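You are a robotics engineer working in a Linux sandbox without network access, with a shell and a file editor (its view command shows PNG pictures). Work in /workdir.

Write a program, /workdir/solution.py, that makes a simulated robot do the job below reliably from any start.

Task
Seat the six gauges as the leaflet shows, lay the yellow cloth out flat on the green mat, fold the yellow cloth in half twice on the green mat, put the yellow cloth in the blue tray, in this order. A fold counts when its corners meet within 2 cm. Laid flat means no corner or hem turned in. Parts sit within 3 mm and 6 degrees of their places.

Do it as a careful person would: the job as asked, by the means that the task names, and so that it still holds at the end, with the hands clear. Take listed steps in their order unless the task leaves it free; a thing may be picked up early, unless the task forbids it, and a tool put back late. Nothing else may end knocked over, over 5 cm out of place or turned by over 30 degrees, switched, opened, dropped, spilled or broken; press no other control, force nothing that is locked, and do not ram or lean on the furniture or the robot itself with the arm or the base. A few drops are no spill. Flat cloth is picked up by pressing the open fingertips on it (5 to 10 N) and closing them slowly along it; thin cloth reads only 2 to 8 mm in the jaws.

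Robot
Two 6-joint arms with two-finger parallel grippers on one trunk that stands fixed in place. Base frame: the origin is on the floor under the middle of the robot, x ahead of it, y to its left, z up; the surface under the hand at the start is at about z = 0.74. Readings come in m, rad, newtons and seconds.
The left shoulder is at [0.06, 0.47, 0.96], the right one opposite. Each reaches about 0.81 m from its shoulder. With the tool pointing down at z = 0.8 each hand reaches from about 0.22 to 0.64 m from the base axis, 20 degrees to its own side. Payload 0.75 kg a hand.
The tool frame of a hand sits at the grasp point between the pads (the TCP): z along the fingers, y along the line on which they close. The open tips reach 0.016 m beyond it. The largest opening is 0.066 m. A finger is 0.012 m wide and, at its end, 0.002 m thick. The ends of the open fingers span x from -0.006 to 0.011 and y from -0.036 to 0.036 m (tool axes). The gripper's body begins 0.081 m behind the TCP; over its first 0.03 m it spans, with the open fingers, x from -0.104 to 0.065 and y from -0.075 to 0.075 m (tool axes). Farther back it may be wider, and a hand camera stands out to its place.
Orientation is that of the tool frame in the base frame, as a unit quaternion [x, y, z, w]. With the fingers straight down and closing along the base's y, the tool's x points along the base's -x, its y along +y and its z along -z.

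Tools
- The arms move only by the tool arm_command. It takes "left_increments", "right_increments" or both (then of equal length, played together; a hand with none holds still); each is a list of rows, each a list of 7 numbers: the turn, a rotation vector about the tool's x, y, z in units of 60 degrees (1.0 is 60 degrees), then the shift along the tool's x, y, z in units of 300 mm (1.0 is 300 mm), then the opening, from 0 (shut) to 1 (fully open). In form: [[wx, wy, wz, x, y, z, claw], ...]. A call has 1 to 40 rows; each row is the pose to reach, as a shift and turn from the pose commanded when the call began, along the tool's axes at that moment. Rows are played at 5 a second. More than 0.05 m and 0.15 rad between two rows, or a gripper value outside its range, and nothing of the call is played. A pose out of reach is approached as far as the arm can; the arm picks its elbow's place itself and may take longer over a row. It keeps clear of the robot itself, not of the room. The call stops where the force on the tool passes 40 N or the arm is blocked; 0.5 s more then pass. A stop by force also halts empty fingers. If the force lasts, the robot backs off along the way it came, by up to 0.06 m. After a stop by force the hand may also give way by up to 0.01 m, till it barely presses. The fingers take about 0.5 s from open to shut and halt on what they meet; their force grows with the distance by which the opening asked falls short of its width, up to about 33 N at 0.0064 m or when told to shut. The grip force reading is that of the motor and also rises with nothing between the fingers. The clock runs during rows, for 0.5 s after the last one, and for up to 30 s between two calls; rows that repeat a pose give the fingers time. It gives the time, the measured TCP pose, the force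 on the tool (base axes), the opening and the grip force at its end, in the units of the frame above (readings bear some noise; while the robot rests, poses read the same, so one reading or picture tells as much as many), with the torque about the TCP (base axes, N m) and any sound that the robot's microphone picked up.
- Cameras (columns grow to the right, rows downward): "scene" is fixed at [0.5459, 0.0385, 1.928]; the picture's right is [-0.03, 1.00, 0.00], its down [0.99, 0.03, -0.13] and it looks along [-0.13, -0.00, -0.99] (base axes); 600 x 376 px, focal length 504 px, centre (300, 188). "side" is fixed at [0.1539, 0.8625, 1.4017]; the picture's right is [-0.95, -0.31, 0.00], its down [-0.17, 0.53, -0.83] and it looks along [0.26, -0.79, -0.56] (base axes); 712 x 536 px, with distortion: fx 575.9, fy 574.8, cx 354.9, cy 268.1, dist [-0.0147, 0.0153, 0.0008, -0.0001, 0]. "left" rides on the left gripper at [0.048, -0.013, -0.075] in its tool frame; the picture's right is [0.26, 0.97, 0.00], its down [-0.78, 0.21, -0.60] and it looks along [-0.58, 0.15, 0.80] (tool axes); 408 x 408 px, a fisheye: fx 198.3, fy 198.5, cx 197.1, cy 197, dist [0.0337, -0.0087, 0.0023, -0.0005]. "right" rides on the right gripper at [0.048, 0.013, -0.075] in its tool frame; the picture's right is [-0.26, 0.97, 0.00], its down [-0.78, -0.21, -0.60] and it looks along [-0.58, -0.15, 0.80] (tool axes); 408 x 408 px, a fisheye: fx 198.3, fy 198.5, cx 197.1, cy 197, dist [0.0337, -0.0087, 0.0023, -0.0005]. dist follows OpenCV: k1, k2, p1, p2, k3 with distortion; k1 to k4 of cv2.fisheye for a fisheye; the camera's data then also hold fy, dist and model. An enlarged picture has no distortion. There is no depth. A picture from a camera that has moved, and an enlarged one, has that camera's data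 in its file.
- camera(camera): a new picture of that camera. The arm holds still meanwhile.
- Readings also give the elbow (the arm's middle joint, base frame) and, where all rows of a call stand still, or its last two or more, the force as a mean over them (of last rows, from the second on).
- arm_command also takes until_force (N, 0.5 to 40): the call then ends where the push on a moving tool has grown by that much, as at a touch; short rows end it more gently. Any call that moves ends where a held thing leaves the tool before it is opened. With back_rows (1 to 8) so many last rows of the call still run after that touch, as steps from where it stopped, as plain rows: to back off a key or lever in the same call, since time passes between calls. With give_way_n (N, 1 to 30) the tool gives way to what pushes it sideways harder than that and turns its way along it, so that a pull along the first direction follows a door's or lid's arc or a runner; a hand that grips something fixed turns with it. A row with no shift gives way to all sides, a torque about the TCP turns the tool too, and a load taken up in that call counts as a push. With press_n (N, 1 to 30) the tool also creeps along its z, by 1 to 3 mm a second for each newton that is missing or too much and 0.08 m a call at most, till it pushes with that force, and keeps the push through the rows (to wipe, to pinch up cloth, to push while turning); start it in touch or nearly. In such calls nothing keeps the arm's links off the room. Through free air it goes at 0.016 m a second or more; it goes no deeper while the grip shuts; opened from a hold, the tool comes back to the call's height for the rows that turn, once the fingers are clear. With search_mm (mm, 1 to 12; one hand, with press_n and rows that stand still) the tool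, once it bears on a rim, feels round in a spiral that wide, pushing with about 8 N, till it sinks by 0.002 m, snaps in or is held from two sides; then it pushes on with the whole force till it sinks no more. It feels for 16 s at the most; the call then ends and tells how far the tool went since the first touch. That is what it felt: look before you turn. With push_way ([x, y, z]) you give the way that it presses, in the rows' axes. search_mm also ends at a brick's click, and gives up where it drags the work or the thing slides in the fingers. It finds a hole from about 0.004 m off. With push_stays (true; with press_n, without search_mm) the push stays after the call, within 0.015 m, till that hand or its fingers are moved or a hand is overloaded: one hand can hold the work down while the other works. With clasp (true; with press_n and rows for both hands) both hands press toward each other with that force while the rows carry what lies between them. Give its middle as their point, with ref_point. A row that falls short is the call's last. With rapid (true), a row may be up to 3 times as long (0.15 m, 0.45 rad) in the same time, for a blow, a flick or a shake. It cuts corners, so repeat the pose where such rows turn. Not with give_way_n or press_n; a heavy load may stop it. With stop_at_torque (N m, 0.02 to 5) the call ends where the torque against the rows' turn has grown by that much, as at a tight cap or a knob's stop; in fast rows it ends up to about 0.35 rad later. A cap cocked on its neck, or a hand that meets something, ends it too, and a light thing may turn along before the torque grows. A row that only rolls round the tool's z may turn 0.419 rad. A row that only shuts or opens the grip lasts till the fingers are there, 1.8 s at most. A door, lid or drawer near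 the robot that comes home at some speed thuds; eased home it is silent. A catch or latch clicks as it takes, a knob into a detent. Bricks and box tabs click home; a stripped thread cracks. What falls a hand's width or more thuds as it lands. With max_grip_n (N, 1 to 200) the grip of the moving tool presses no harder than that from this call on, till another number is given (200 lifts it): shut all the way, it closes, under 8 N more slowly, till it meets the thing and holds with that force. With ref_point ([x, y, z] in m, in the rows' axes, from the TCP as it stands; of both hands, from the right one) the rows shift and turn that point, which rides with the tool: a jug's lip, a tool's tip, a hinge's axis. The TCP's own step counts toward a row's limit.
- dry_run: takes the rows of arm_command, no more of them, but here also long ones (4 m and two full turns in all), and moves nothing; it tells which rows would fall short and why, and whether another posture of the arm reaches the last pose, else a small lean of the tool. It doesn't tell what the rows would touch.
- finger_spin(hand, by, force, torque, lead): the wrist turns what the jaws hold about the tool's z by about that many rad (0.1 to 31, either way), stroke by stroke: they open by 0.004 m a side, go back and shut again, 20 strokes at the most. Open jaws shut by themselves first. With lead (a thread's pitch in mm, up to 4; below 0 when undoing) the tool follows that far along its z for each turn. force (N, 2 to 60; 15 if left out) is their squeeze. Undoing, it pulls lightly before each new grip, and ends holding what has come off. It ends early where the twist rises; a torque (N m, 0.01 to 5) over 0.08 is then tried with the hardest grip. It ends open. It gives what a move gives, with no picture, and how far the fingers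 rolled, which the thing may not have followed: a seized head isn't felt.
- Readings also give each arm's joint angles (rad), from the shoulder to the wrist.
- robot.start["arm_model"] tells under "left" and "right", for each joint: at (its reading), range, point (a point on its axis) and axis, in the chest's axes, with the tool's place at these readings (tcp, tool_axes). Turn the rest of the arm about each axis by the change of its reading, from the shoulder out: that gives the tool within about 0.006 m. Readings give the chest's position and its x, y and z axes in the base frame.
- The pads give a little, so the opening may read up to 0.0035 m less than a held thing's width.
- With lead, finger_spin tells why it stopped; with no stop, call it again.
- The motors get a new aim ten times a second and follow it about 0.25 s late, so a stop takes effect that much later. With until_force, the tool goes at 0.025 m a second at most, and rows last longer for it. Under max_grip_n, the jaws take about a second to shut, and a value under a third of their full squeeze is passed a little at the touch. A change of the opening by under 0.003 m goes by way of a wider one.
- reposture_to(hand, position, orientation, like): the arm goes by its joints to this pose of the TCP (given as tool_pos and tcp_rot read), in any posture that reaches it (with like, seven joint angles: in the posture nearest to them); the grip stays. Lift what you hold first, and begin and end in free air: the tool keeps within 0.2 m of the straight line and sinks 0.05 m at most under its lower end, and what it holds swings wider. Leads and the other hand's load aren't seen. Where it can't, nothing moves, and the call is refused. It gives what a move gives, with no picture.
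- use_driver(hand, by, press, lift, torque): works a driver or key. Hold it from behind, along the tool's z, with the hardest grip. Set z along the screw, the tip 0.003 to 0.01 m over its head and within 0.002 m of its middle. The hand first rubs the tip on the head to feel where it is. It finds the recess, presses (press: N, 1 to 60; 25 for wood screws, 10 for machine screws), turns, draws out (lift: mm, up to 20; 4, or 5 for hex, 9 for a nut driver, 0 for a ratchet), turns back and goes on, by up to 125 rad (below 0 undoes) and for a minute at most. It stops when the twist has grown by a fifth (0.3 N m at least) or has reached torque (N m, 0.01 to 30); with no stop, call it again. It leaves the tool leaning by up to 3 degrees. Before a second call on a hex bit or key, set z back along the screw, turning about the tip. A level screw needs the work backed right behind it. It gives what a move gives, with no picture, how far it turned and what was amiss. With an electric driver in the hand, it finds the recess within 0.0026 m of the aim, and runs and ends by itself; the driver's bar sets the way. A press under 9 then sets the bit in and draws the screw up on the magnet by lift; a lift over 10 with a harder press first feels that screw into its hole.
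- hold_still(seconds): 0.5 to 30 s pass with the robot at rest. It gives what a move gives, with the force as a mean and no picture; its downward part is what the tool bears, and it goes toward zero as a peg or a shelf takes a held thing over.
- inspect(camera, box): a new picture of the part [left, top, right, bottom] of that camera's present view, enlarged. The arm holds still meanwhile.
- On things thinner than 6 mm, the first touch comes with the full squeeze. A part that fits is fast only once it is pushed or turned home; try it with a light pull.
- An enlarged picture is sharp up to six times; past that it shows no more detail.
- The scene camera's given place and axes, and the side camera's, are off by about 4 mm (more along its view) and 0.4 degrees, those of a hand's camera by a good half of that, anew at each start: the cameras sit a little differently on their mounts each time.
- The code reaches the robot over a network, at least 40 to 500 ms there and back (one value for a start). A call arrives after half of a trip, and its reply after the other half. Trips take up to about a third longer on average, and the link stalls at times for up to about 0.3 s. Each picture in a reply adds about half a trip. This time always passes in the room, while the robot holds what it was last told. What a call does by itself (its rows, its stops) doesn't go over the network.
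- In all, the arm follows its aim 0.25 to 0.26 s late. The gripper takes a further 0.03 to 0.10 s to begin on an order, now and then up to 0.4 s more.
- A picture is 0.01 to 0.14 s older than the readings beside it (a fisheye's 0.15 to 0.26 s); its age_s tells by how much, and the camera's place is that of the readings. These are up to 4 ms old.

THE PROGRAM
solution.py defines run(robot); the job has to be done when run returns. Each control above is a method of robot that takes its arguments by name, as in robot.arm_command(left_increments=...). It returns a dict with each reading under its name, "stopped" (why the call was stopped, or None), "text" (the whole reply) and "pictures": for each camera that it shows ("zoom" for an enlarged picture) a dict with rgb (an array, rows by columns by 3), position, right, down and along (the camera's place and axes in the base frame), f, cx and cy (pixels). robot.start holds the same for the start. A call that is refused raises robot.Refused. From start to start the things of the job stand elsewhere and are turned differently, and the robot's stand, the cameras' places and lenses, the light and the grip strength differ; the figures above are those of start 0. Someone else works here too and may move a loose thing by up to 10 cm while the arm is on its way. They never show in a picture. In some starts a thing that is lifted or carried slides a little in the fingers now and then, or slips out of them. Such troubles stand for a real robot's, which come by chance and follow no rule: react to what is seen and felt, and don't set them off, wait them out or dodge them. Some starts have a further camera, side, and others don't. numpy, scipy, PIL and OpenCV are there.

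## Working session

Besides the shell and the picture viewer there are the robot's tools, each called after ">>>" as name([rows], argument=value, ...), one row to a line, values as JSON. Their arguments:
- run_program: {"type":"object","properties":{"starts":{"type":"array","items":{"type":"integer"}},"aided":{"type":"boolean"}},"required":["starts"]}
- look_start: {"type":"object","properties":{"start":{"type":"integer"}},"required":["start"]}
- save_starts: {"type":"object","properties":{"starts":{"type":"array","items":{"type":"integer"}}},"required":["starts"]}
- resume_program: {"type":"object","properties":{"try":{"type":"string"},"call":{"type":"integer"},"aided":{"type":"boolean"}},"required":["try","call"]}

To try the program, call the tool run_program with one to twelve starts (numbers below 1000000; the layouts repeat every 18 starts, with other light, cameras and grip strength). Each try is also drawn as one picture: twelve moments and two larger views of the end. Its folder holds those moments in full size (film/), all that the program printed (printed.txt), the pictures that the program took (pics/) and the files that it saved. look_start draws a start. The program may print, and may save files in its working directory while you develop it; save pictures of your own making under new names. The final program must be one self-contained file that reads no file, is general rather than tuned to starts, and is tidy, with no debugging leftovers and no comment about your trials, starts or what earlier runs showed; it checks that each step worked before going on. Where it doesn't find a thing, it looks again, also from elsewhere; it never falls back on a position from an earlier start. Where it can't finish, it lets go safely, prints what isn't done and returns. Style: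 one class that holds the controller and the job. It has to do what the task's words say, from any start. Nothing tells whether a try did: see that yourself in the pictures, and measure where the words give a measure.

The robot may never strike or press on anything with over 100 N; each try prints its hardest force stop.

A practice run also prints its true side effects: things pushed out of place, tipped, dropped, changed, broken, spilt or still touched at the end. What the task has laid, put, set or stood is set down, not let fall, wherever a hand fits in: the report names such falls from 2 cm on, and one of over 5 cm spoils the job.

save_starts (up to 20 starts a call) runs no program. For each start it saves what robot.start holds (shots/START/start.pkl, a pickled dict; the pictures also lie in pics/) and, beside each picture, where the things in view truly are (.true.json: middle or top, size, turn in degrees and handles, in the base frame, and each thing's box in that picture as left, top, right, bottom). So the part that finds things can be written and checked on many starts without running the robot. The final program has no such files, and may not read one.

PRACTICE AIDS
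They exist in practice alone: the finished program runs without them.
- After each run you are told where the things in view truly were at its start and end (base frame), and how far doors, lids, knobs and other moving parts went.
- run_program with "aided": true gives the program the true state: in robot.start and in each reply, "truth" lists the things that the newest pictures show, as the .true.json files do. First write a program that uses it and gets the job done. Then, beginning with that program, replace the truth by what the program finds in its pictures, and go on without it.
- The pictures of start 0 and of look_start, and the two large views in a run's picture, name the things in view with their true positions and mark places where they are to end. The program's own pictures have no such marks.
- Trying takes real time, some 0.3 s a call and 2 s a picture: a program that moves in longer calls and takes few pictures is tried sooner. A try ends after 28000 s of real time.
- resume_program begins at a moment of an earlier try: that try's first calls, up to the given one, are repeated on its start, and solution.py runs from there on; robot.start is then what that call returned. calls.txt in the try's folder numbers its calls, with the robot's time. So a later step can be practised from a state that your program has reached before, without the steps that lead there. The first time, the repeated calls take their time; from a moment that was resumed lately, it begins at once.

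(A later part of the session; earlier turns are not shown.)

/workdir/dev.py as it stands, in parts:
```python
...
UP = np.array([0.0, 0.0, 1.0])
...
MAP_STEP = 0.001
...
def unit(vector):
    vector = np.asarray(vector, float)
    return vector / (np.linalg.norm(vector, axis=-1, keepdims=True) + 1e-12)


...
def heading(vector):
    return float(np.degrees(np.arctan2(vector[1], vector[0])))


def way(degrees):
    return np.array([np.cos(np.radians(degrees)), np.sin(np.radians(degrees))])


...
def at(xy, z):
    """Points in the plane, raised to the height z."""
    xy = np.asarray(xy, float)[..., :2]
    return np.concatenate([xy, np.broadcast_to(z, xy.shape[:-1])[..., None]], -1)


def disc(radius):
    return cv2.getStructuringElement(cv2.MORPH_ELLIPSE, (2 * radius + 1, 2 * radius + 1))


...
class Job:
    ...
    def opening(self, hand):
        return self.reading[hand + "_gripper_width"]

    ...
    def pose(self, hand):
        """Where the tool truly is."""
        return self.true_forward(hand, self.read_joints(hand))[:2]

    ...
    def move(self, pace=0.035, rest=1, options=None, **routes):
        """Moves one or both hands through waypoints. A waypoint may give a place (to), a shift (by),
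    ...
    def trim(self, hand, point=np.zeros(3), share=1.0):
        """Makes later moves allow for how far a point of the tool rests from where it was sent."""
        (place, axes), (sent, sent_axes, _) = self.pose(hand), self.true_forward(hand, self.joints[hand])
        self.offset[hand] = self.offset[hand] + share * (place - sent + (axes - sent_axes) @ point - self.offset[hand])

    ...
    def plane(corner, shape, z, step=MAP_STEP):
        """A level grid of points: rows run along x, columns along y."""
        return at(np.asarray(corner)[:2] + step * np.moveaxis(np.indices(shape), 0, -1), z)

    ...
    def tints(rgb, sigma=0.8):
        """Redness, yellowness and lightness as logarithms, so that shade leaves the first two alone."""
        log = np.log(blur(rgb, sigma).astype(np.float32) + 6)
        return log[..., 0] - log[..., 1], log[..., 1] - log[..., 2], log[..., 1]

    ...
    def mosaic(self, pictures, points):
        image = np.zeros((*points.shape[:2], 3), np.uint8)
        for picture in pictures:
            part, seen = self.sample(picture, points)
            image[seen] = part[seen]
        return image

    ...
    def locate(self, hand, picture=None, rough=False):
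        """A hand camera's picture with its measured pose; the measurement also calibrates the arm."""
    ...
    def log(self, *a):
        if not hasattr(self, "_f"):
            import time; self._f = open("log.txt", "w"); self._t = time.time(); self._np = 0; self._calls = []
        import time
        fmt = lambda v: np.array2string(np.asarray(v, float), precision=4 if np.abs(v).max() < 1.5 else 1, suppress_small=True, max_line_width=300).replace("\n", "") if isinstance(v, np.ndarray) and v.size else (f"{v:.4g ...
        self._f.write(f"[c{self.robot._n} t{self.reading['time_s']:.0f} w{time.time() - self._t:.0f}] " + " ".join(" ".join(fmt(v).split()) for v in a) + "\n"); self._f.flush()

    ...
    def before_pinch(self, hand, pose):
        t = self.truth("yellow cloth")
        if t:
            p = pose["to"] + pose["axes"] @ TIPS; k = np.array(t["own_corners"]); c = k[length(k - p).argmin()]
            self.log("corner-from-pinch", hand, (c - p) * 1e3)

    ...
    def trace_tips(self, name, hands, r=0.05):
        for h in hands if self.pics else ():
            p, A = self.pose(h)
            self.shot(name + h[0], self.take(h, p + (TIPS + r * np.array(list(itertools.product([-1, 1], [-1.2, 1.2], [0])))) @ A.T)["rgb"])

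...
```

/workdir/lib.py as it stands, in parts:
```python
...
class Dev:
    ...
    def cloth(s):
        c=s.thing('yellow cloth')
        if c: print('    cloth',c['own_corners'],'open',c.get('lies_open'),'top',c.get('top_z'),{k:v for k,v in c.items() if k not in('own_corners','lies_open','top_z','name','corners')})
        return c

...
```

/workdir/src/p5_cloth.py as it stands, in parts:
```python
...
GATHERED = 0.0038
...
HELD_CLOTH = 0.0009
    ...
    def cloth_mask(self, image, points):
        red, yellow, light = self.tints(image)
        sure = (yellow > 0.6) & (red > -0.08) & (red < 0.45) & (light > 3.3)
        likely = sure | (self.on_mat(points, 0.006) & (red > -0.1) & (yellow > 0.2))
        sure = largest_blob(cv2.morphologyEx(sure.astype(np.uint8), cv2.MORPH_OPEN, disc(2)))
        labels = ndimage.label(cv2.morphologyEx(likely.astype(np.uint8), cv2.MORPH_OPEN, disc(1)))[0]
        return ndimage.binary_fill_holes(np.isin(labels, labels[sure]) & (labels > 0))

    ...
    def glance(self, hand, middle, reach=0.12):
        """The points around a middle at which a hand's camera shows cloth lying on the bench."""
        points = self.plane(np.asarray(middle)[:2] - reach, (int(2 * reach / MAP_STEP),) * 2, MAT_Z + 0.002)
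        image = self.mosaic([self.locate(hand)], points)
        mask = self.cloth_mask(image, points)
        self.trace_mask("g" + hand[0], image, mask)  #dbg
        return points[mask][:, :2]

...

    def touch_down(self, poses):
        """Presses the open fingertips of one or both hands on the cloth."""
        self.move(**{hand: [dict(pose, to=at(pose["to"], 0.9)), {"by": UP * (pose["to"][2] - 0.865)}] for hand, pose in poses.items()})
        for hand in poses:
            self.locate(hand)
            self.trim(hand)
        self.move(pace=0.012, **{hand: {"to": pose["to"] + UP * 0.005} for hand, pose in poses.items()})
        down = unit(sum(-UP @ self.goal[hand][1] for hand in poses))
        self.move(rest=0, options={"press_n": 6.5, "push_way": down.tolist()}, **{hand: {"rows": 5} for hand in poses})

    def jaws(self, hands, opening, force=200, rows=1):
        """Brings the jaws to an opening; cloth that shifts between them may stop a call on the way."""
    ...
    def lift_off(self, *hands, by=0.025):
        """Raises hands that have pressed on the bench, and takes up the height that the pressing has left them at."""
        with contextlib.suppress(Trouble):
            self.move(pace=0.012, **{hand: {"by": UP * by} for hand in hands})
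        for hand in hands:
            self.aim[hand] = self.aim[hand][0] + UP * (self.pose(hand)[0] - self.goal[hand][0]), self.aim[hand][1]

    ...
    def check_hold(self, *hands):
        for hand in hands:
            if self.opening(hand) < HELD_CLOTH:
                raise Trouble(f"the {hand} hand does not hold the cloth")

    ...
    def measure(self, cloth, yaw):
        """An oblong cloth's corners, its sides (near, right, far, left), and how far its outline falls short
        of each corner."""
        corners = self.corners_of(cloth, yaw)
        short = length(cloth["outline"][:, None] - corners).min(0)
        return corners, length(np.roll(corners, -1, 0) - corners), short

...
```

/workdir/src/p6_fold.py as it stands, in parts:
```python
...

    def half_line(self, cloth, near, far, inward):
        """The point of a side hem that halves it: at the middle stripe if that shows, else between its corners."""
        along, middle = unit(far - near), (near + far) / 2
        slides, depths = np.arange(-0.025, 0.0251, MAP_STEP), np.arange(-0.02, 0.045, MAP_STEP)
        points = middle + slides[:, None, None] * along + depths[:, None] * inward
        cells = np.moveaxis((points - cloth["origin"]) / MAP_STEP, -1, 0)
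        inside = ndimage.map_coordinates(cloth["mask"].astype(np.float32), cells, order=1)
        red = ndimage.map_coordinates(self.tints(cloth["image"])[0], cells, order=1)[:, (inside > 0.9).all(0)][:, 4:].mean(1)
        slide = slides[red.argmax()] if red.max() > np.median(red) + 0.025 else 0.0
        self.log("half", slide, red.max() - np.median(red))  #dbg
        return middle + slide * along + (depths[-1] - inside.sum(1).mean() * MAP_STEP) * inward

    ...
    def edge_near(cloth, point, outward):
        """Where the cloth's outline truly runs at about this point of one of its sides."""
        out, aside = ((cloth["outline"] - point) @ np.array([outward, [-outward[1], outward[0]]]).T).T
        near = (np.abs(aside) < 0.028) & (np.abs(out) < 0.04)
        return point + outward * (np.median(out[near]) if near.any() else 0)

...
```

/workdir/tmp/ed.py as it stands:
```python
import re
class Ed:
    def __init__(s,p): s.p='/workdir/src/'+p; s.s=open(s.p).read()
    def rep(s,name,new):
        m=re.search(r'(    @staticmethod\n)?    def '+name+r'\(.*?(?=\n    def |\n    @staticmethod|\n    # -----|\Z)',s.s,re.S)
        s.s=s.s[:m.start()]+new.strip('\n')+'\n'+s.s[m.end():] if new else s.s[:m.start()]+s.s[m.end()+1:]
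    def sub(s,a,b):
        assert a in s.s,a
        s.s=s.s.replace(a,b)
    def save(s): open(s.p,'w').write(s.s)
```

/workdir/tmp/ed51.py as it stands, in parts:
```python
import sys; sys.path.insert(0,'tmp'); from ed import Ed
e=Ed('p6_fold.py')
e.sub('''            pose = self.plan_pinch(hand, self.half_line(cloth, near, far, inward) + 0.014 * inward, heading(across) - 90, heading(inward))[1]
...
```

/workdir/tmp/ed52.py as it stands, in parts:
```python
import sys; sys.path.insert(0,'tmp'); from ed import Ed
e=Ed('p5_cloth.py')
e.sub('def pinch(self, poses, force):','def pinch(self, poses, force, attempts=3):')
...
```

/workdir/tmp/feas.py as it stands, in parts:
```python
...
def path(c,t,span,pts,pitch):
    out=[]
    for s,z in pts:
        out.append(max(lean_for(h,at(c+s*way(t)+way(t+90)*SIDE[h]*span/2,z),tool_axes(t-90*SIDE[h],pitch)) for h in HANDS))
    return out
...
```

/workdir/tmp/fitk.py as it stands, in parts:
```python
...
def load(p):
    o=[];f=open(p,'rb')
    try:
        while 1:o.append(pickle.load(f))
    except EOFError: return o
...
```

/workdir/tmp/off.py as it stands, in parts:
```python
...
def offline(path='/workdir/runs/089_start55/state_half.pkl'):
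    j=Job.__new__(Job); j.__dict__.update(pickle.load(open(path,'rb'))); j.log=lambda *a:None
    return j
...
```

```bash
cd /workdir && grep -n "def " src/p2_see.py src/p3_room.py src/p4_gauges.py; sed -n '/def take(/,/def survey/p' src/p2_see.py; sed -n '/def locate/,/def calibrate/p' src/p2_see.py
```

```text
src/p2_see.py:3:    def wrap_picture(self, raw, camera):
src/p2_see.py:12:    def project(picture, points):
src/p2_see.py:22:    def rays(picture, pixels):
src/p2_see.py:32:    def on_plane(self, picture, pixels, z):
src/p2_see.py:36:    def sample(self, picture, points, image=None):
src/p2_see.py:46:    def plane(corner, shape, z, step=MAP_STEP):
src/p2_see.py:50:    def take(self, camera, points=None):
src/p2_see.py:70:    def enlarge(self, camera, low, high):
src/p2_see.py:74:    def picture_joints(self, hand, picture):
src/p2_see.py:80:    def camera_pose(self, hand, place, axes):
src/p2_see.py:84:    def tool_pose(self, hand, picture):
src/p2_see.py:92:    def tints(rgb, sigma=0.8):
src/p2_see.py:97:    def is_mat(self, rgb):
src/p2_see.py:101:    def is_wood(self, rgb):
src/p2_see.py:105:    def is_bench(self, rgb, margin):
src/p2_see.py:109:    def balance(self, camera):
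src/p2_see.py:122:    def mosaic(self, pictures, points):
src/p2_see.py:129:    def take_tiles(self, low, high):
src/p2_see.py:146:    def find_mat(self, pictures):
src/p2_see.py:168:    def survey(self):
src/p2_see.py:179:        def posed(change):
src/p2_see.py:182:        def misses(change):
src/p2_see.py:201:    def on_mat(self, points, margin=0.0):
src/p2_see.py:205:    def ground(self, point):
src/p2_see.py:210:    def map_view(self, place, axes, rays, pixel_angle):
src/p2_see.py:215:        def hit(z):
src/p2_see.py:231:    def texture(rgb, mask, fine, coarse):
src/p2_see.py:239:    def match_map(self, picture, rough):
src/p2_see.py:274:    def locate(self, hand, picture=None, rough=False):
src/p2_see.py:290:    def find_fingertips(self, hand, picture):
src/p2_see.py:306:        def misses(shift):
src/p2_see.py:315:    def calibrate(self):
src/p3_room.py:4:    def gripper_shape(opening):
src/p3_room.py:6:        def block(x, y, z, counts):
src/p3_room.py:20:    def clearance(self, place, axes, opening, posts):
src/p3_room.py:29:    def hand_gap(self, poses):
src/p3_room.py:35:    def tips_to(point, axes, **more):
src/p3_room.py:39:    def tips(self, hand):
src/p3_room.py:43:    def reach_over(self, hand, place, axes, claw):
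src/p4_gauges.py:19:    def edge_field(image):
src/p4_gauges.py:25:    def is_steel(self, rgb):
src/p4_gauges.py:29:    def find_circle(self, pictures, guess, reach, z, radii, steel=None, step=0.0005, avoid=()):
src/p4_gauges.py:51:    def find_gauge(self, pictures, gauge, foot, reach, **more):
src/p4_gauges.py:58:    def seat(self, gauge):
src/p4_gauges.py:63:    def fit_seats(self, pictures, reach):
src/p4_gauges.py:79:    def find_stand(self, pictures):
src/p4_gauges.py:97:    def fit_edges(self, picture, edges, moves, spans, doubts):
src/p4_gauges.py:105:        def fits(changes):
src/p4_gauges.py:109:        def search(change, chosen, scale, count):
src/p4_gauges.py:128:    def arc(middle, radius, front, side, angles):
src/p4_gauges.py:132:    def fit_stand(self, picture):
src/p4_gauges.py:154:    def fit_held(self, picture, gauge):
src/p4_gauges.py:174:    def on_stand(self, point, margin=0.0):
src/p4_gauges.py:178:    def spot_gauges(self, pictures, middle, reach):
src/p4_gauges.py:187:    def along_sight(self, picture, gauge, foot, z=None):
src/p4_gauges.py:194:    def look_at_gauges(self, pictures=None):
src/p4_gauges.py:222:    def sits(self, picture, gauge):
src/p4_gauges.py:228:    def posts(self, but=None):
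src/p4_gauges.py:239:    def grip_place(gauge, foot, axes):
src/p4_gauges.py:243:    def grip_yaw(self, gauge, foot, pitch, posts, play, lean=0):
src/p4_gauges.py:258:    def plan_transfer(self, gauge):
src/p4_gauges.py:275:    def claw_for(gauge, play):
src/p4_gauges.py:278:    def lower_to(self, grip):
src/p4_gauges.py:287:    def hover(self, gauge, axes):
src/p4_gauges.py:306:    def pick_gauge(self, gauge, foot, axes):
src/p4_gauges.py:316:    def sight(self, gauge):
src/p4_gauges.py:326:    def foot_to(self, point, axes, lean=np.zeros(3)):
src/p4_gauges.py:332:    def enter_seat(self, gauge, axes):
src/p4_gauges.py:365:    def release(self, gauge):
src/p4_gauges.py:370:    def carry(self, point, axes):
src/p4_gauges.py:383:    def set_down(self, gauge):
src/p4_gauges.py:400:    def free_hand(self):
src/p4_gauges.py:410:    def seat_gauge(self, gauge):
src/p4_gauges.py:431:    def seat_gauges(self):
    def take(self, camera, points=None):
        """A new picture; with points, an enlarged one that shows them. Its pose is the best one known."""
        if points is None:
            picture = self.frames[camera] = self.wrap_picture(self.robot.camera(camera=camera)["pictures"][camera], camera)
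        else:
            frame = self.frames[camera]
            if camera in HANDS:
                frame = dict(frame, **self.camera_pose(camera, *self.pose(camera)))
            size = np.array(frame["rgb"].shape[1::-1])
            pixels = self.project(frame, np.reshape(points, (-1, 3)))
            low = np.clip(pixels.min(0), 0, size - 24)
            picture = self.enlarge(camera, low, np.clip(pixels.max(0), low + 24, size))
        if camera in HANDS:
            picture["joints"] = self.picture_joints(camera, picture)
            picture.update(self.camera_pose(camera, *self.true_forward(camera, picture["joints"])[:2]))
        elif self.scene_pose:
            picture.update(self.scene_pose)
        self.trace_picture(camera, picture)  #dbg
        return picture

    def enlarge(self, camera, low, high):
        reply = self.robot.inspect(camera=camera, box=[*map(float, low), *map(float, high)])
        return self.wrap_picture(reply["pictures"]["zoom"], camera)

    def picture_joints(self, hand, picture):
        """The joint readings that belong to a hand camera's stated pose."""
        axes = picture["axes"].T @ self.mount[hand]["turn"]
        place = picture["place"] - axes @ self.mount[hand]["place"]
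        return self.inverse(hand, place, axes, self.read_joints(hand), true=False)

    def camera_pose(self, hand, place, axes):
        mount = self.mount[hand]
        return {"place": place + axes @ (mount["place"] + mount["shift"]), "axes": mount["turn"] @ axes.T}

    def tool_pose(self, hand, picture):
        mount = self.mount[hand]
        axes = picture["axes"].T @ mount["turn"]
        return picture["place"] - axes @ (mount["place"] + mount["shift"]), axes

    # ---------------------------------------------------------------- colours

    @staticmethod
    def tints(rgb, sigma=0.8):
        """Redness, yellowness and lightness as logarithms, so that shade leaves the first two alone."""
        log = np.log(blur(rgb, sigma).astype(np.float32) + 6)
        return log[..., 0] - log[..., 1], log[..., 1] - log[..., 2], log[..., 1]

    def is_mat(self, rgb):
        red, yellow, light = self.tints(rgb)
        return (red < -0.2) & (yellow > 0.04) & (yellow < 0.5) & (light > 3.3)

    def is_wood(self, rgb):
        red, yellow, light = self.tints(rgb)
        return (red > 0.07) & (red < 0.33) & (yellow > 0.14) & (yellow < 0.62) & (light > 4.3)

    def is_bench(self, rgb, margin):
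        bare = cv2.morphologyEx((self.is_mat(rgb) | self.is_wood(rgb)).astype(np.uint8), cv2.MORPH_CLOSE, disc(margin + 1))
        return cv2.erode(cv2.morphologyEx(bare, cv2.MORPH_OPEN, disc(margin + 2)), disc(margin))

    def balance(self, camera):
        """Sets a camera's colour gains so that the mat has its known colour."""
        self.gain.pop(camera, None)
        picture = self.take(camera)
        mat = cv2.erode(largest_blob(self.is_mat(picture["rgb"])).astype(np.uint8), disc(3)) > 0
        if mat.sum() < 500:
            raise Trouble(f"the {camera} camera does not show the green mat")
        self.gain[camera] = MAT_COLOUR / np.median(picture["rgb"][mat], axis=0)
        picture["rgb"] = np.clip(picture["rgb"] * self.gain[camera], 0, 255).astype(np.uint8)
        return picture

    # ---------------------------------------------------------------- the map of the bench

    def mosaic(self, pictures, points):
        image = np.zeros((*points.shape[:2], 3), np.uint8)
        for picture in pictures:
            part, seen = self.sample(picture, points)
            image[seen] = part[seen]
        return image

    def take_tiles(self, low, high):
        """Enlarged overhead pictures that cover a part of the bench at about the map's fineness."""
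        frame = self.frames["scene"]
        full = np.array(frame["rgb"].shape[1::-1])
        size = full / min(6.0, (frame["place"][2] - TABLE_Z) / frame["f"][0] / MAP_STEP)
        shape = np.ceil((np.asarray(high) - low) / 0.02).astype(int) + 1
        pixels = self.project(frame, self.plane(low, shape, TABLE_Z, 0.02)).reshape(-1, 2)
        pixels = pixels[((pixels > 0) & (pixels < full)).all(1)]
        tiles = []
        while len(pixels) > 3:
            top = pixels[:, 1].min() - 2
            corner = np.array([pixels[pixels[:, 1] < top + size[1] - 2, 0].min() - 2, top])
            corner = np.clip(corner, 0, full - size)
            tiles.append(dict(self.enlarge("scene", corner, corner + size), **self.scene_pose))
            pixels = pixels[~((pixels >= corner) & (pixels <= corner + size)).all(1)]
        return tiles

    def find_mat(self, pictures):
        """The mat's middle and turn, and points on its edges with the side that each belongs to."""
        points = self.plane(MAP_ORIGIN, MAP_SHAPE, MAT_Z)
        image = self.mosaic(pictures, points)
        mask = largest_blob(cv2.morphologyEx(self.is_mat(image).astype(np.uint8), cv2.MORPH_OPEN, disc(4)))
        if mask.sum() * MAP_STEP ** 2 < 0.05:
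            raise Trouble("the green mat is not in view")
        middle, _, angle = cv2.minAreaRect(outline_of(mask).astype(np.float32))
        middle, angle = MAP_ORIGIN + np.array(middle) * MAP_STEP, wrap(angle, 90)
        colour = blur(image.astype(np.float32), 0.7)
        excess = colour[..., 0] - colour[..., 1]
        offsets, edges = np.arange(-14, 14.1, 0.25) * 1e-3, []
        for side in range(4):
            out, along = way(angle + 90 * side), way(angle + 90 * side + 90)
            for slide in np.linspace(-0.17, 0.17, 35):
                line = middle + slide * along + (MAT_SIZE[side % 2] / 2 + offsets[:, None]) * out
                values = ndimage.map_coordinates(excess, ((line - MAP_ORIGIN) / MAP_STEP).T, order=1)
                inner, outer = values[:12].mean(), values[-12:].mean()
                if inner < -20 and outer > 15:
                    edges.append((side, line[np.argmax(values > (inner + outer) / 2)]))
        return middle, angle, edges

    def survey(self):
    def locate(self, hand, picture=None, rough=False):
        """A hand camera's picture with its measured pose; the measurement also calibrates the arm."""
        picture = picture or self.take(hand)
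        place, axes, likeness, covariance = self.match_map(picture, rough)
        picture["located"] = bool(likeness > (0.5 if rough else 0.3))
        self.log("locate", hand, round(likeness, 2), (place - picture["place"]) * 1e3, np.degrees(turn_of(axes.T @ picture["axes"])))  #dbg
        if picture["located"]:
            picture.update(place=place, axes=axes)
            tool = self.tool_pose(hand, picture)
            carry = np.kron(np.eye(2), axes.T)
            carry[:3, 3:] = np.cross(axes, tool[0] - place).T
            noise = carry @ covariance @ carry.T + np.diag(np.repeat([0.0006, 0.002], 3) ** 2)
            for _ in range(1 + rough):
                self.learn_pose(hand, picture["joints"], *tool, noise * (1 + rough))
        return picture

    def find_fingertips(self, hand, picture):
        """Corrects the hand camera's place on the gripper by where it sees the open fingers' tips."""
        place, axes = self.tool_pose(hand, picture)
        tips = np.array([[TIP_CORNER, side * self.opening(hand) / 2, TIP_LENGTH - 0.001] for side in (-1, 1)])
        light = picture["rgb"].max(-1).astype(np.float32)
        found = []
        for tip in tips:
            guess, ahead = self.project(picture, place + (tip + [[0, 0, 0], [0.005, -0.1 * tip[1], 0]]) @ axes.T)
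            pixels = guess + np.moveaxis(np.indices((145, 145)), 0, -1) * 0.25 - 18
            values = cv2.remap(light, pixels.astype(np.float32), None, cv2.INTER_CUBIC)
            dark, bright = np.percentile(values, [8, 70])
            if bright < dark + 40:
                return
            finger = pixels[largest_blob(values < (dark + bright) / 2)]
            found.append(finger[np.argmax(finger @ unit(ahead - guess))])

        def misses(shift):
            moved = dict(picture, place=place + axes @ (self.mount[hand]["place"] + shift))
            return np.r_[(self.project(moved, place + tips @ axes.T) - found).ravel(), shift / 0.004]

        fit = optimize.least_squares(misses, np.zeros(3), x_scale=0.001)
        self.log("tips", hand, fit.x * 1e3, fit.fun)  #dbg
        if np.abs(fit.fun[:4]).max() < 2.5 and length(fit.x) < 0.012:
            self.mount[hand]["shift"] = fit.x

    def calibrate(self):
```

```bash
cd /workdir && ls runs/114_start55 runs/099_start55 | head -80; cat tmp/off.py; cat zs.py; sed -n '/def park/,$p' src/p1_arm.py; sed -n '/def seat_gauges/,$p' src/p4_gauges.py
```

```text
runs/099_start55:
calls.pkl
calls.txt
d_0003_cloth.pkl
d_0021_cloth.pkl
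d_0047_cloth.pkl
film
film.png
log.txt
pics
printed.txt
solution.py
state_h.pkl
state_half.pkl
state_q.pkl
state_quarter.pkl
z_0021_h.jpg
z_0023_hs.jpg
z_0029_prel.jpg
z_0034_pinl.jpg
z_0037_up.jpg
z_0040_down.jpg
z_0047_q.jpg
z_0048_qs.jpg

runs/114_start55:
calls.pkl
calls.txt
d_0003_cloth.pkl
d_0028_cloth.pkl
d_0055_cloth.pkl
d_0078_cloth.pkl
film
film.png
log.txt
pics
printed.txt
solution.py
state_h.pkl
state_half.pkl
state_q.pkl
state_quarter.pkl
state_t.pkl
state_tray.pkl
z_0010_prel.jpg
z_0011_prer.jpg
z_0016_pinl.jpg
z_0017_pinr.jpg
z_0028_h.jpg
z_0030_hs.jpg
z_0038_prel.jpg
z_0039_prer.jpg
z_0043_pinl.jpg
z_0044_pinr.jpg
z_0055_q.jpg
z_0056_qs.jpg
z_0062_prer.jpg
z_0066_pinr.jpg
z_0068_up.jpg
z_0078_t.jpg
z_0079_ts.jpg
import sys,pickle,types,numpy as np
sys.path.insert(0,'/workdir')
import solution as S
from solution import *
def offline(path='/workdir/runs/089_start55/state_half.pkl'):
    j=Job.__new__(Job); j.__dict__.update(pickle.load(open(path,'rb'))); j.log=lambda *a:None
    return j
def set_mat(j,m):
    d=np.array(m)-j.mat; j.mat=np.array(m,float); j.around=j.around+np.r_[d,0,0]; j.tray=(j.tray[0]+d,j.tray[1])
MATS=[(.461,-.03),(.511,.02),(.461,-.13),(.511,-.08),(.561,-.03),(.461,.07),(.461,-.08)]
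import glob,cv2
from PIL import Image
def show(ims,cols=6,path='/workdir/tmp/sheet.png'):
    w=max(i.shape[1] for i in ims); rows=[]
    for k in range(0,len(ims),cols):
        r=ims[k:k+cols]; R=np.zeros((max(i.shape[0] for i in r),w*cols,3),np.uint8)
        for n,i in enumerate(r): R[:i.shape[0],n*w:n*w+i.shape[1]]=i[...,:3]
        rows.append(R)
    Image.fromarray(np.vstack(rows)).save(path)
"""zs.py RUNGLOB [cols] [w] [pattern]: sheet of z_*.jpg shots"""
import sys; sys.path.insert(0,'/workdir/tmp')
from off import *
a=sys.argv+[None]*4
F=sorted(glob.glob(f'/workdir/runs/{a[1]}*/z_*{a[4] or ""}*')); ims=[]
w=int(a[3] or 300)
for f in F:
    i=np.array(Image.open(f)); i=cv2.resize(i,(w,int(i.shape[0]*w/i.shape[1])),interpolation=cv2.INTER_AREA); cv2.putText(i,f.split('start')[1].split('/')[0]+':'+f.split('z_')[-1][:-4].lstrip('0'),(2,12),0,0.45,(255,255,255),1); ims.append(i)
show(ims,int(a[2] or 6))
    def park(self, *hands):
        """Raises the hands and draws them back out of the overhead camera's view."""
        routes = {}
        for hand in hands:
            place, axes = self.goal[hand]
            raised = at(place, max(place[2], 0.92))
            if self.stretch(hand, raised, axes)[0] > 0.575:
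                raised[:2] -= 0.03 * way(self.bearing(hand, place))
            between = np.array([min(place[0], 0.3), 0.25 * SIDE[hand], 1.04])
            routes[hand] = [{"to": raised}, {"to": between, "axes": self.easy_axes(hand, between)},
                            {"to": np.array([0.15, 0.22 * SIDE[hand], 1.06]), "axes": tool_axes(-70 * SIDE[hand])}]
            if length(place - routes[hand][2]["to"]) < 0.02:
                del routes[hand]
        try:
            if routes:
                self.move(pace=0.045, rest=0, **routes)
        except Trouble:
            for hand, (_, between, parked) in routes.items():
                self.regain_posture(hand, between["to"], between["axes"])
                self.move(pace=0.045, rest=0, **{hand: parked})

    def seat_gauges(self):
        """Seats the plugs and then the rings, as the leaflet shows, and checks them from above."""
        self.look_at_gauges(self.tiles)
        self.park("right")
        for _ in range(8):
            try:
                for gauge in GAUGES:
                    if gauge not in self.seated:
                        self.save_state(f"g{self.robot._n}")  #dbg
                        self.seat_gauge(gauge)
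            except Trouble as trouble:
                print("Trying again:", trouble)
                self.log("TROUBLE", trouble)  #dbg
                self.free_hand()
            self.look_at_gauges()
            if len(self.seated) == len(GAUGES):
                return
        raise Trouble("not all gauges could be seated")
```

```bash
cd /workdir && python3 zs.py 114 6 300 && grep -v " mv \|dump\|STATE\|tray \[" runs/114_start55/log.txt | cut -c1-200
```

```text
[c3 t536 w1] half -0.005 0.05251
[c3 t536 w1] half -0.004 0.05384
[c4 t536 w1] K before 1 [136, -186, 3] [-138, -165, 1] [-144, 120, 1] [154, 108, 1]
[c6 t541 w4] locate left 0.17 [ 0.592 -0.0176 0.441 ] [ 0.2328 -0.0345 0.109 ]
[c7 t541 w5] locate right 0.55 [0.4501 0.112 0.0764] [-0.0194 0.013 -0.0654]
[c15 t553 w21] PINCH l3.0mm/3N r3.0mm/3N
[c18 t553 w23] K pinched 0.86 [115, -191, 2] [-121, -174, 1] [-108, 120, 1] [146, 103, 1]
[c20 t559 w31] K hanging 0.11 [-202, -194, 16] [-217, -185, 42] [-224, 105, 28] [-205, 97, -1]
[c28 t573 w48] CLOTH h area 0.5214 rect [162. 304.] 0 mid [-0.1122 -0.0393]
[c28 t573 w48] TRUE 0.53 0.76 gaps [ 29. 301. 294. 289. 286. 31.] z [1. 4. 2. 0.]
[c31 t573 w50] K half 0.53 [-180, -196, 1] [-153, -185, 4] [-161, 104, 2] [-191, 98, 0]
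[c31 t573 w50] [0.3045 0.1495 0.2948 0.1634] [0.0111 0.0047 0.0005 0.0003]
[c31 t573 w50] GAP 0.03982 34 16
[c32 t573 w51] K before 0.53 [-180, -196, 1] [-153, -185, 4] [-161, 104, 2] [-191, 98, 0]
[c34 t578 w53] locate left 0.42 [-0.9 0.4 -2.5] [ 0.3429 -0.4055 -0.1406]
[c35 t578 w54] locate right 0.49 [ 0.0299 -0.337 -0.3869] [-0.0308 -0.1135 -0.0761]
[c42 t594 w85] PINCH l2.6mm/4N r2.3mm/3N
[c45 t594 w87] K pinched 0.47 [-181, -177, 1] [-150, -162, 4] [-166, 85, 2] [-196, 80, -2]
[c47 t601 w101] K hanging 0.11 [-209, -2, 14] [-225, -58, 29] [-157, -85, 13] [-213, -11, 13]
[c55 t617 w123] CLOTH q area 0.253 rect [156.9 157.7] -3 mid [-0.1058 -0.0709]
[c55 t617 w123] TRUE 0.26 0.78 gaps [57. 95. 10. 39. 47. 85.] z [1. 8. 8. 2.]
[c57 t617 w124] K quarter 0.26 [-169, 4, 1] [-161, -52, 8] [-154, -90, 8] [-167, -6, 2]
[c57 t617 w124] [0.1568 0.1556 0.1465 0.1401] [0.0051 0.0066 0.0021 0.0009]
[c59 t623 w127] locate right 0.48 [ 0.0746 -0.1426 0.2801] [0.0381 0.028 0.1051]
[c65 t639 w154] PINCH r4.0mm/5N
[c70 t647 w171] K hanging 0.11 [-7, -226, 82] [-11, -239, 138] [38, -260, 106] [-10, -229, 78]
[c78 t663 w191] CLOTH t area 0.224 rect [150.2 158.7] 1 mid [ 0.1277 -0.3385]
[c78 t663 w191] TRUE 0.25 0.782 gaps [56. 77. 6. 28. 52. 74.] z [3. 8. 2. 2.]
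[c80 t663 w192] K tray 0.25 [51, -272, 3] [78, -321, 8] [104, -328, 2] [50, -278, 2]
[c80 t663 w192] [0.1431 0.1284 0.1346 0.1465] [0.0069 0.0026 0.0067 0.0031]
```

View /workdir/tmp/sheet.png

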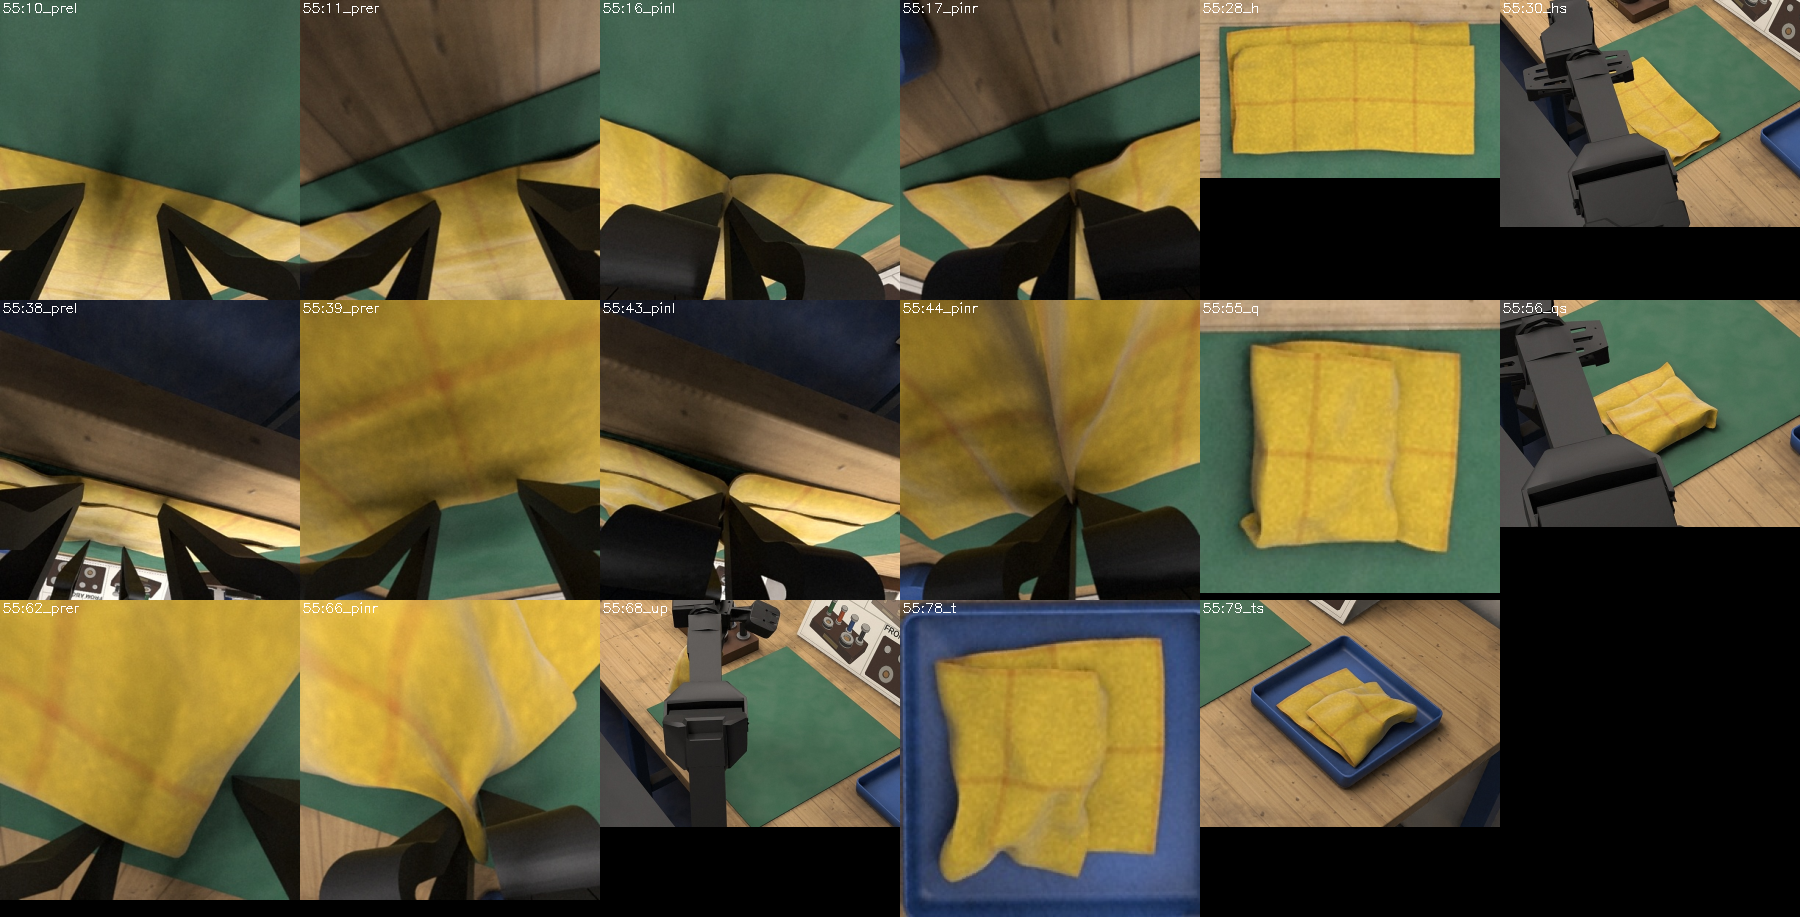

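```bash
cd /workdir && cp src/p6_fold.py tmp/p6_before_align.py && cat > tmp/edit_a1.py <<'EOF'
import sys; sys.path.insert(0,'tmp')
from ed import Ed
e=Ed('p5_cloth.py')
e.rep('glance','''    def glance(self, picture, point, reach=0.045):
        """The cloth around a point as a hand's camera shows it."""
        points = self.plane(point[:2] - reach, (int(2 * reach / MAP_STEP),) * 2, point[2])
        image = self.mosaic([picture], points)
        return {"image": image, "origin": point[:2] - reach, "mask": self.cloth_mask(image, points)}
''')
e.rep('touch_down','''    def hover_over(self, poses):
        """Brings the fingertips of one or both hands to just above their poses. Returns each hand's picture from there."""
        self.move(**{hand: [dict(pose, to=at(pose["to"], 0.9)), {"by": UP * (pose["to"][2] - 0.865)}] for hand, pose in poses.items()})
        pictures = {hand: self.locate(hand) for hand in poses}
        for hand in poses:
            self.trim(hand)
        return pictures

    def press(self, force, **routes):
        """Moves hands while they press downward."""
        down = unit(sum(-UP @ self.goal[hand][1] for hand in routes))
        self.move(pace=0.005, rest=0, options={"press_n": force, "push_way": down.tolist()}, **routes)

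    def touch_down(self, poses, force=6.5):
        """Presses hovering fingertips on the cloth."""
        self.move(pace=0.012, **{hand: {"to": pose["to"] + UP * 0.005} for hand, pose in poses.items()})
        self.press(force, **{hand: {"rows": 5} for hand in poses})
''')
e.rep('pinch','''    def gather(self, hands, force):
        """Closes pressing fingertips along the cloth and lifts it a little. It is held lightly, because
        a hard squeeze leaves kinks."""
        self.trace_tips("pre", hands)  #dbg
        self.jaws(hands, GATHERED, rows=6)
        self.jaws(hands, 0, force)
        self.lift_off(*hands)
        self.log("PINCH", *[f"{h[0]}{self.opening(h) * 1e3:.1f}mm/{self.reading[h + '_finger_force']:.0f}N" for h in hands])  #dbg
        self.trace_tips("pin", hands)  #dbg

    def pinch(self, poses, force, attempts=3):
        """Picks the cloth up with one or both hands. A hand that gets nothing tries again farther in."""
        for attempt in range(attempts):
            if attempt:
                self.move(rest=0, options={"max_grip_n": 200}, **{hand: {"by": UP * 0.03} for hand in poses})
                poses = {hand: dict(pose, to=pose["to"] + at(pose["inward"], 0)) for hand, pose in poses.items()}
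            self.hover_over(poses)
            self.touch_down(poses)
            self.gather(poses, force)
            poses = {hand: pose for hand, pose in poses.items() if self.opening(hand) < HELD_CLOTH}
            if not poses:
                return
        self.check_hold(*poses)
''')
e.save()
e=Ed('p6_fold.py')
e.rep('half_line','''    def stripe_near(self, view, point, across, reach=0.018, span=0.025):
        """How far from a point, in the direction across, one of the cloth's red stripes runs, or None."""
        slides, runs = np.arange(-0.04, 0.0401, MAP_STEP), np.arange(-span, span, MAP_STEP)
        points = point[:2] + slides[:, None, None] * across + runs[:, None] * [-across[1], across[0]]
        cells = np.moveaxis((points - view["origin"]) / MAP_STEP, -1, 0)
        inside = ndimage.map_coordinates(cv2.erode(view["mask"].astype(np.uint8), disc(3)), cells, order=0) > 0
        red = ndimage.map_coordinates(self.tints(view["image"])[0], cells, order=1)
        sums, counts = (red * inside).sum(1), inside.sum(1) + 1e-6
        fine, coarse = (ndimage.gaussian_filter1d(sums, sigma) / ndimage.gaussian_filter1d(counts, sigma) for sigma in (1.5, 7))
        peaks = (fine - coarse) * (np.abs(slides) < reach) * (counts > 8)
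        self.log("stripe", slides[peaks.argmax()], peaks.max())  #dbg
        return slides[peaks.argmax()] if peaks.max() > 0.012 else None
''')
e.save()
EOF
python3 tmp/edit_a1.py && python3 build.py && cat > tmp/s1.py <<'EOF'
import sys; sys.path.insert(0,'tmp')
from off import *
j=offline()
for f in sorted(glob.glob('runs/0[89]*/d_*cloth.pkl')+glob.glob('runs/1*/d_*cloth.pkl')):
    d=pickle.load(open(f,'rb')); c=d['cloth']; t=d['truth']
    if not t or not 0.45<c['area']/0.09<0.58: continue
    k,s,sh=j.measure(c,0)
    if s[0]<0.28 or s[2]<0.28: continue
    T=np.array(t['own_corners'])
    yaw=heading(k[3]-k[2])-90; out=[]
    for part in (0.125,0.375,0.625,0.875):
        cr=j.edge_near(c,k[3]+part*(k[2]-k[3]),way(yaw)); hem=j.edge_near(c,k[0]+part*(k[1]-k[0]),-way(yaw))
        st=j.stripe_near(c,cr-0.075*way(yaw),-way(yaw),0.03)
        out.append((round((0.075+(st or 0))*1e3),round((cr-hem)@way(yaw)*1e3)))
    tr=[]
    for side in (1,-1):
        P=T[np.argsort(-side*T[:,1])[:2]]; P=P[np.argsort(P[:,2])]
        tr.append(((P[1]-P[0])*1e3).round().astype(int).tolist())
    print(f[5:],out,tr)
EOF
python3 tmp/s1.py
```

```text
088_start57/d_0133_cloth.pkl [(75, 170), (49, 181), (75, 176), (75, 189)] [[51, -36, 0], [128, -9, 29]]
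099_start55/d_0021_cloth.pkl [(78, 149), (78, 150), (79, 150), (78, 150)] [[-2, 0, 2], [2, -2, 1]]
101_start55/d_0002_cloth.pkl [(78, 149), (78, 150), (78, 150), (78, 150)] [[-2, 0, 2], [2, -2, 1]]
102_start55/d_0002_cloth.pkl [(78, 150), (78, 150), (79, 150), (78, 150)] [[-2, 0, 2], [2, -2, 1]]
103_start55/d_0002_cloth.pkl [(78, 150), (78, 150), (79, 150), (78, 150)] [[-2, 0, 2], [2, -2, 1]]
104_start55/d_0002_cloth.pkl [(78, 150), (78, 150), (79, 150), (78, 150)] [[-2, 0, 2], [2, -2, 1]]
105_start55/d_0002_cloth.pkl [(78, 150), (78, 150), (79, 150), (78, 150)] [[-2, 0, 2], [2, -2, 1]]
106_start55/d_0002_cloth.pkl [(78, 150), (78, 150), (79, 150), (78, 150)] [[-2, 0, 2], [2, -2, 1]]
107_start55/d_0002_cloth.pkl [(78, 150), (78, 150), (79, 150), (78, 150)] [[-2, 0, 2], [2, -2, 1]]
108_start55/d_0002_cloth.pkl [(78, 150), (78, 150), (79, 150), (78, 150)] [[-2, 0, 2], [2, -2, 1]]
109_start55/d_0002_cloth.pkl [(78, 150), (78, 150), (79, 150), (78, 150)] [[-2, 0, 2], [2, -2, 1]]
110_start55/d_0002_cloth.pkl [(78, 150), (78, 150), (79, 150), (78, 150)] [[-2, 0, 2], [2, -2, 1]]
111_start55/d_0002_cloth.pkl [(78, 150), (78, 150), (79, 150), (78, 150)] [[-2, 0, 2], [2, -2, 1]]
112_start55/d_0029_cloth.pkl [(62, 163), (64, 156), (66, 149), (73, 148)] [[-32, -13, 0], [1, 14, 2]]
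112_start55/d_0034_cloth.pkl [(62, 162), (64, 156), (66, 149), (73, 148)] [[-32, -13, 0], [1, 14, 2]]
114_start55/d_0028_cloth.pkl [(63, 160), (62, 157), (63, 155), (62, 153)] [[30, 6, 2], [27, 11, 3]]
```

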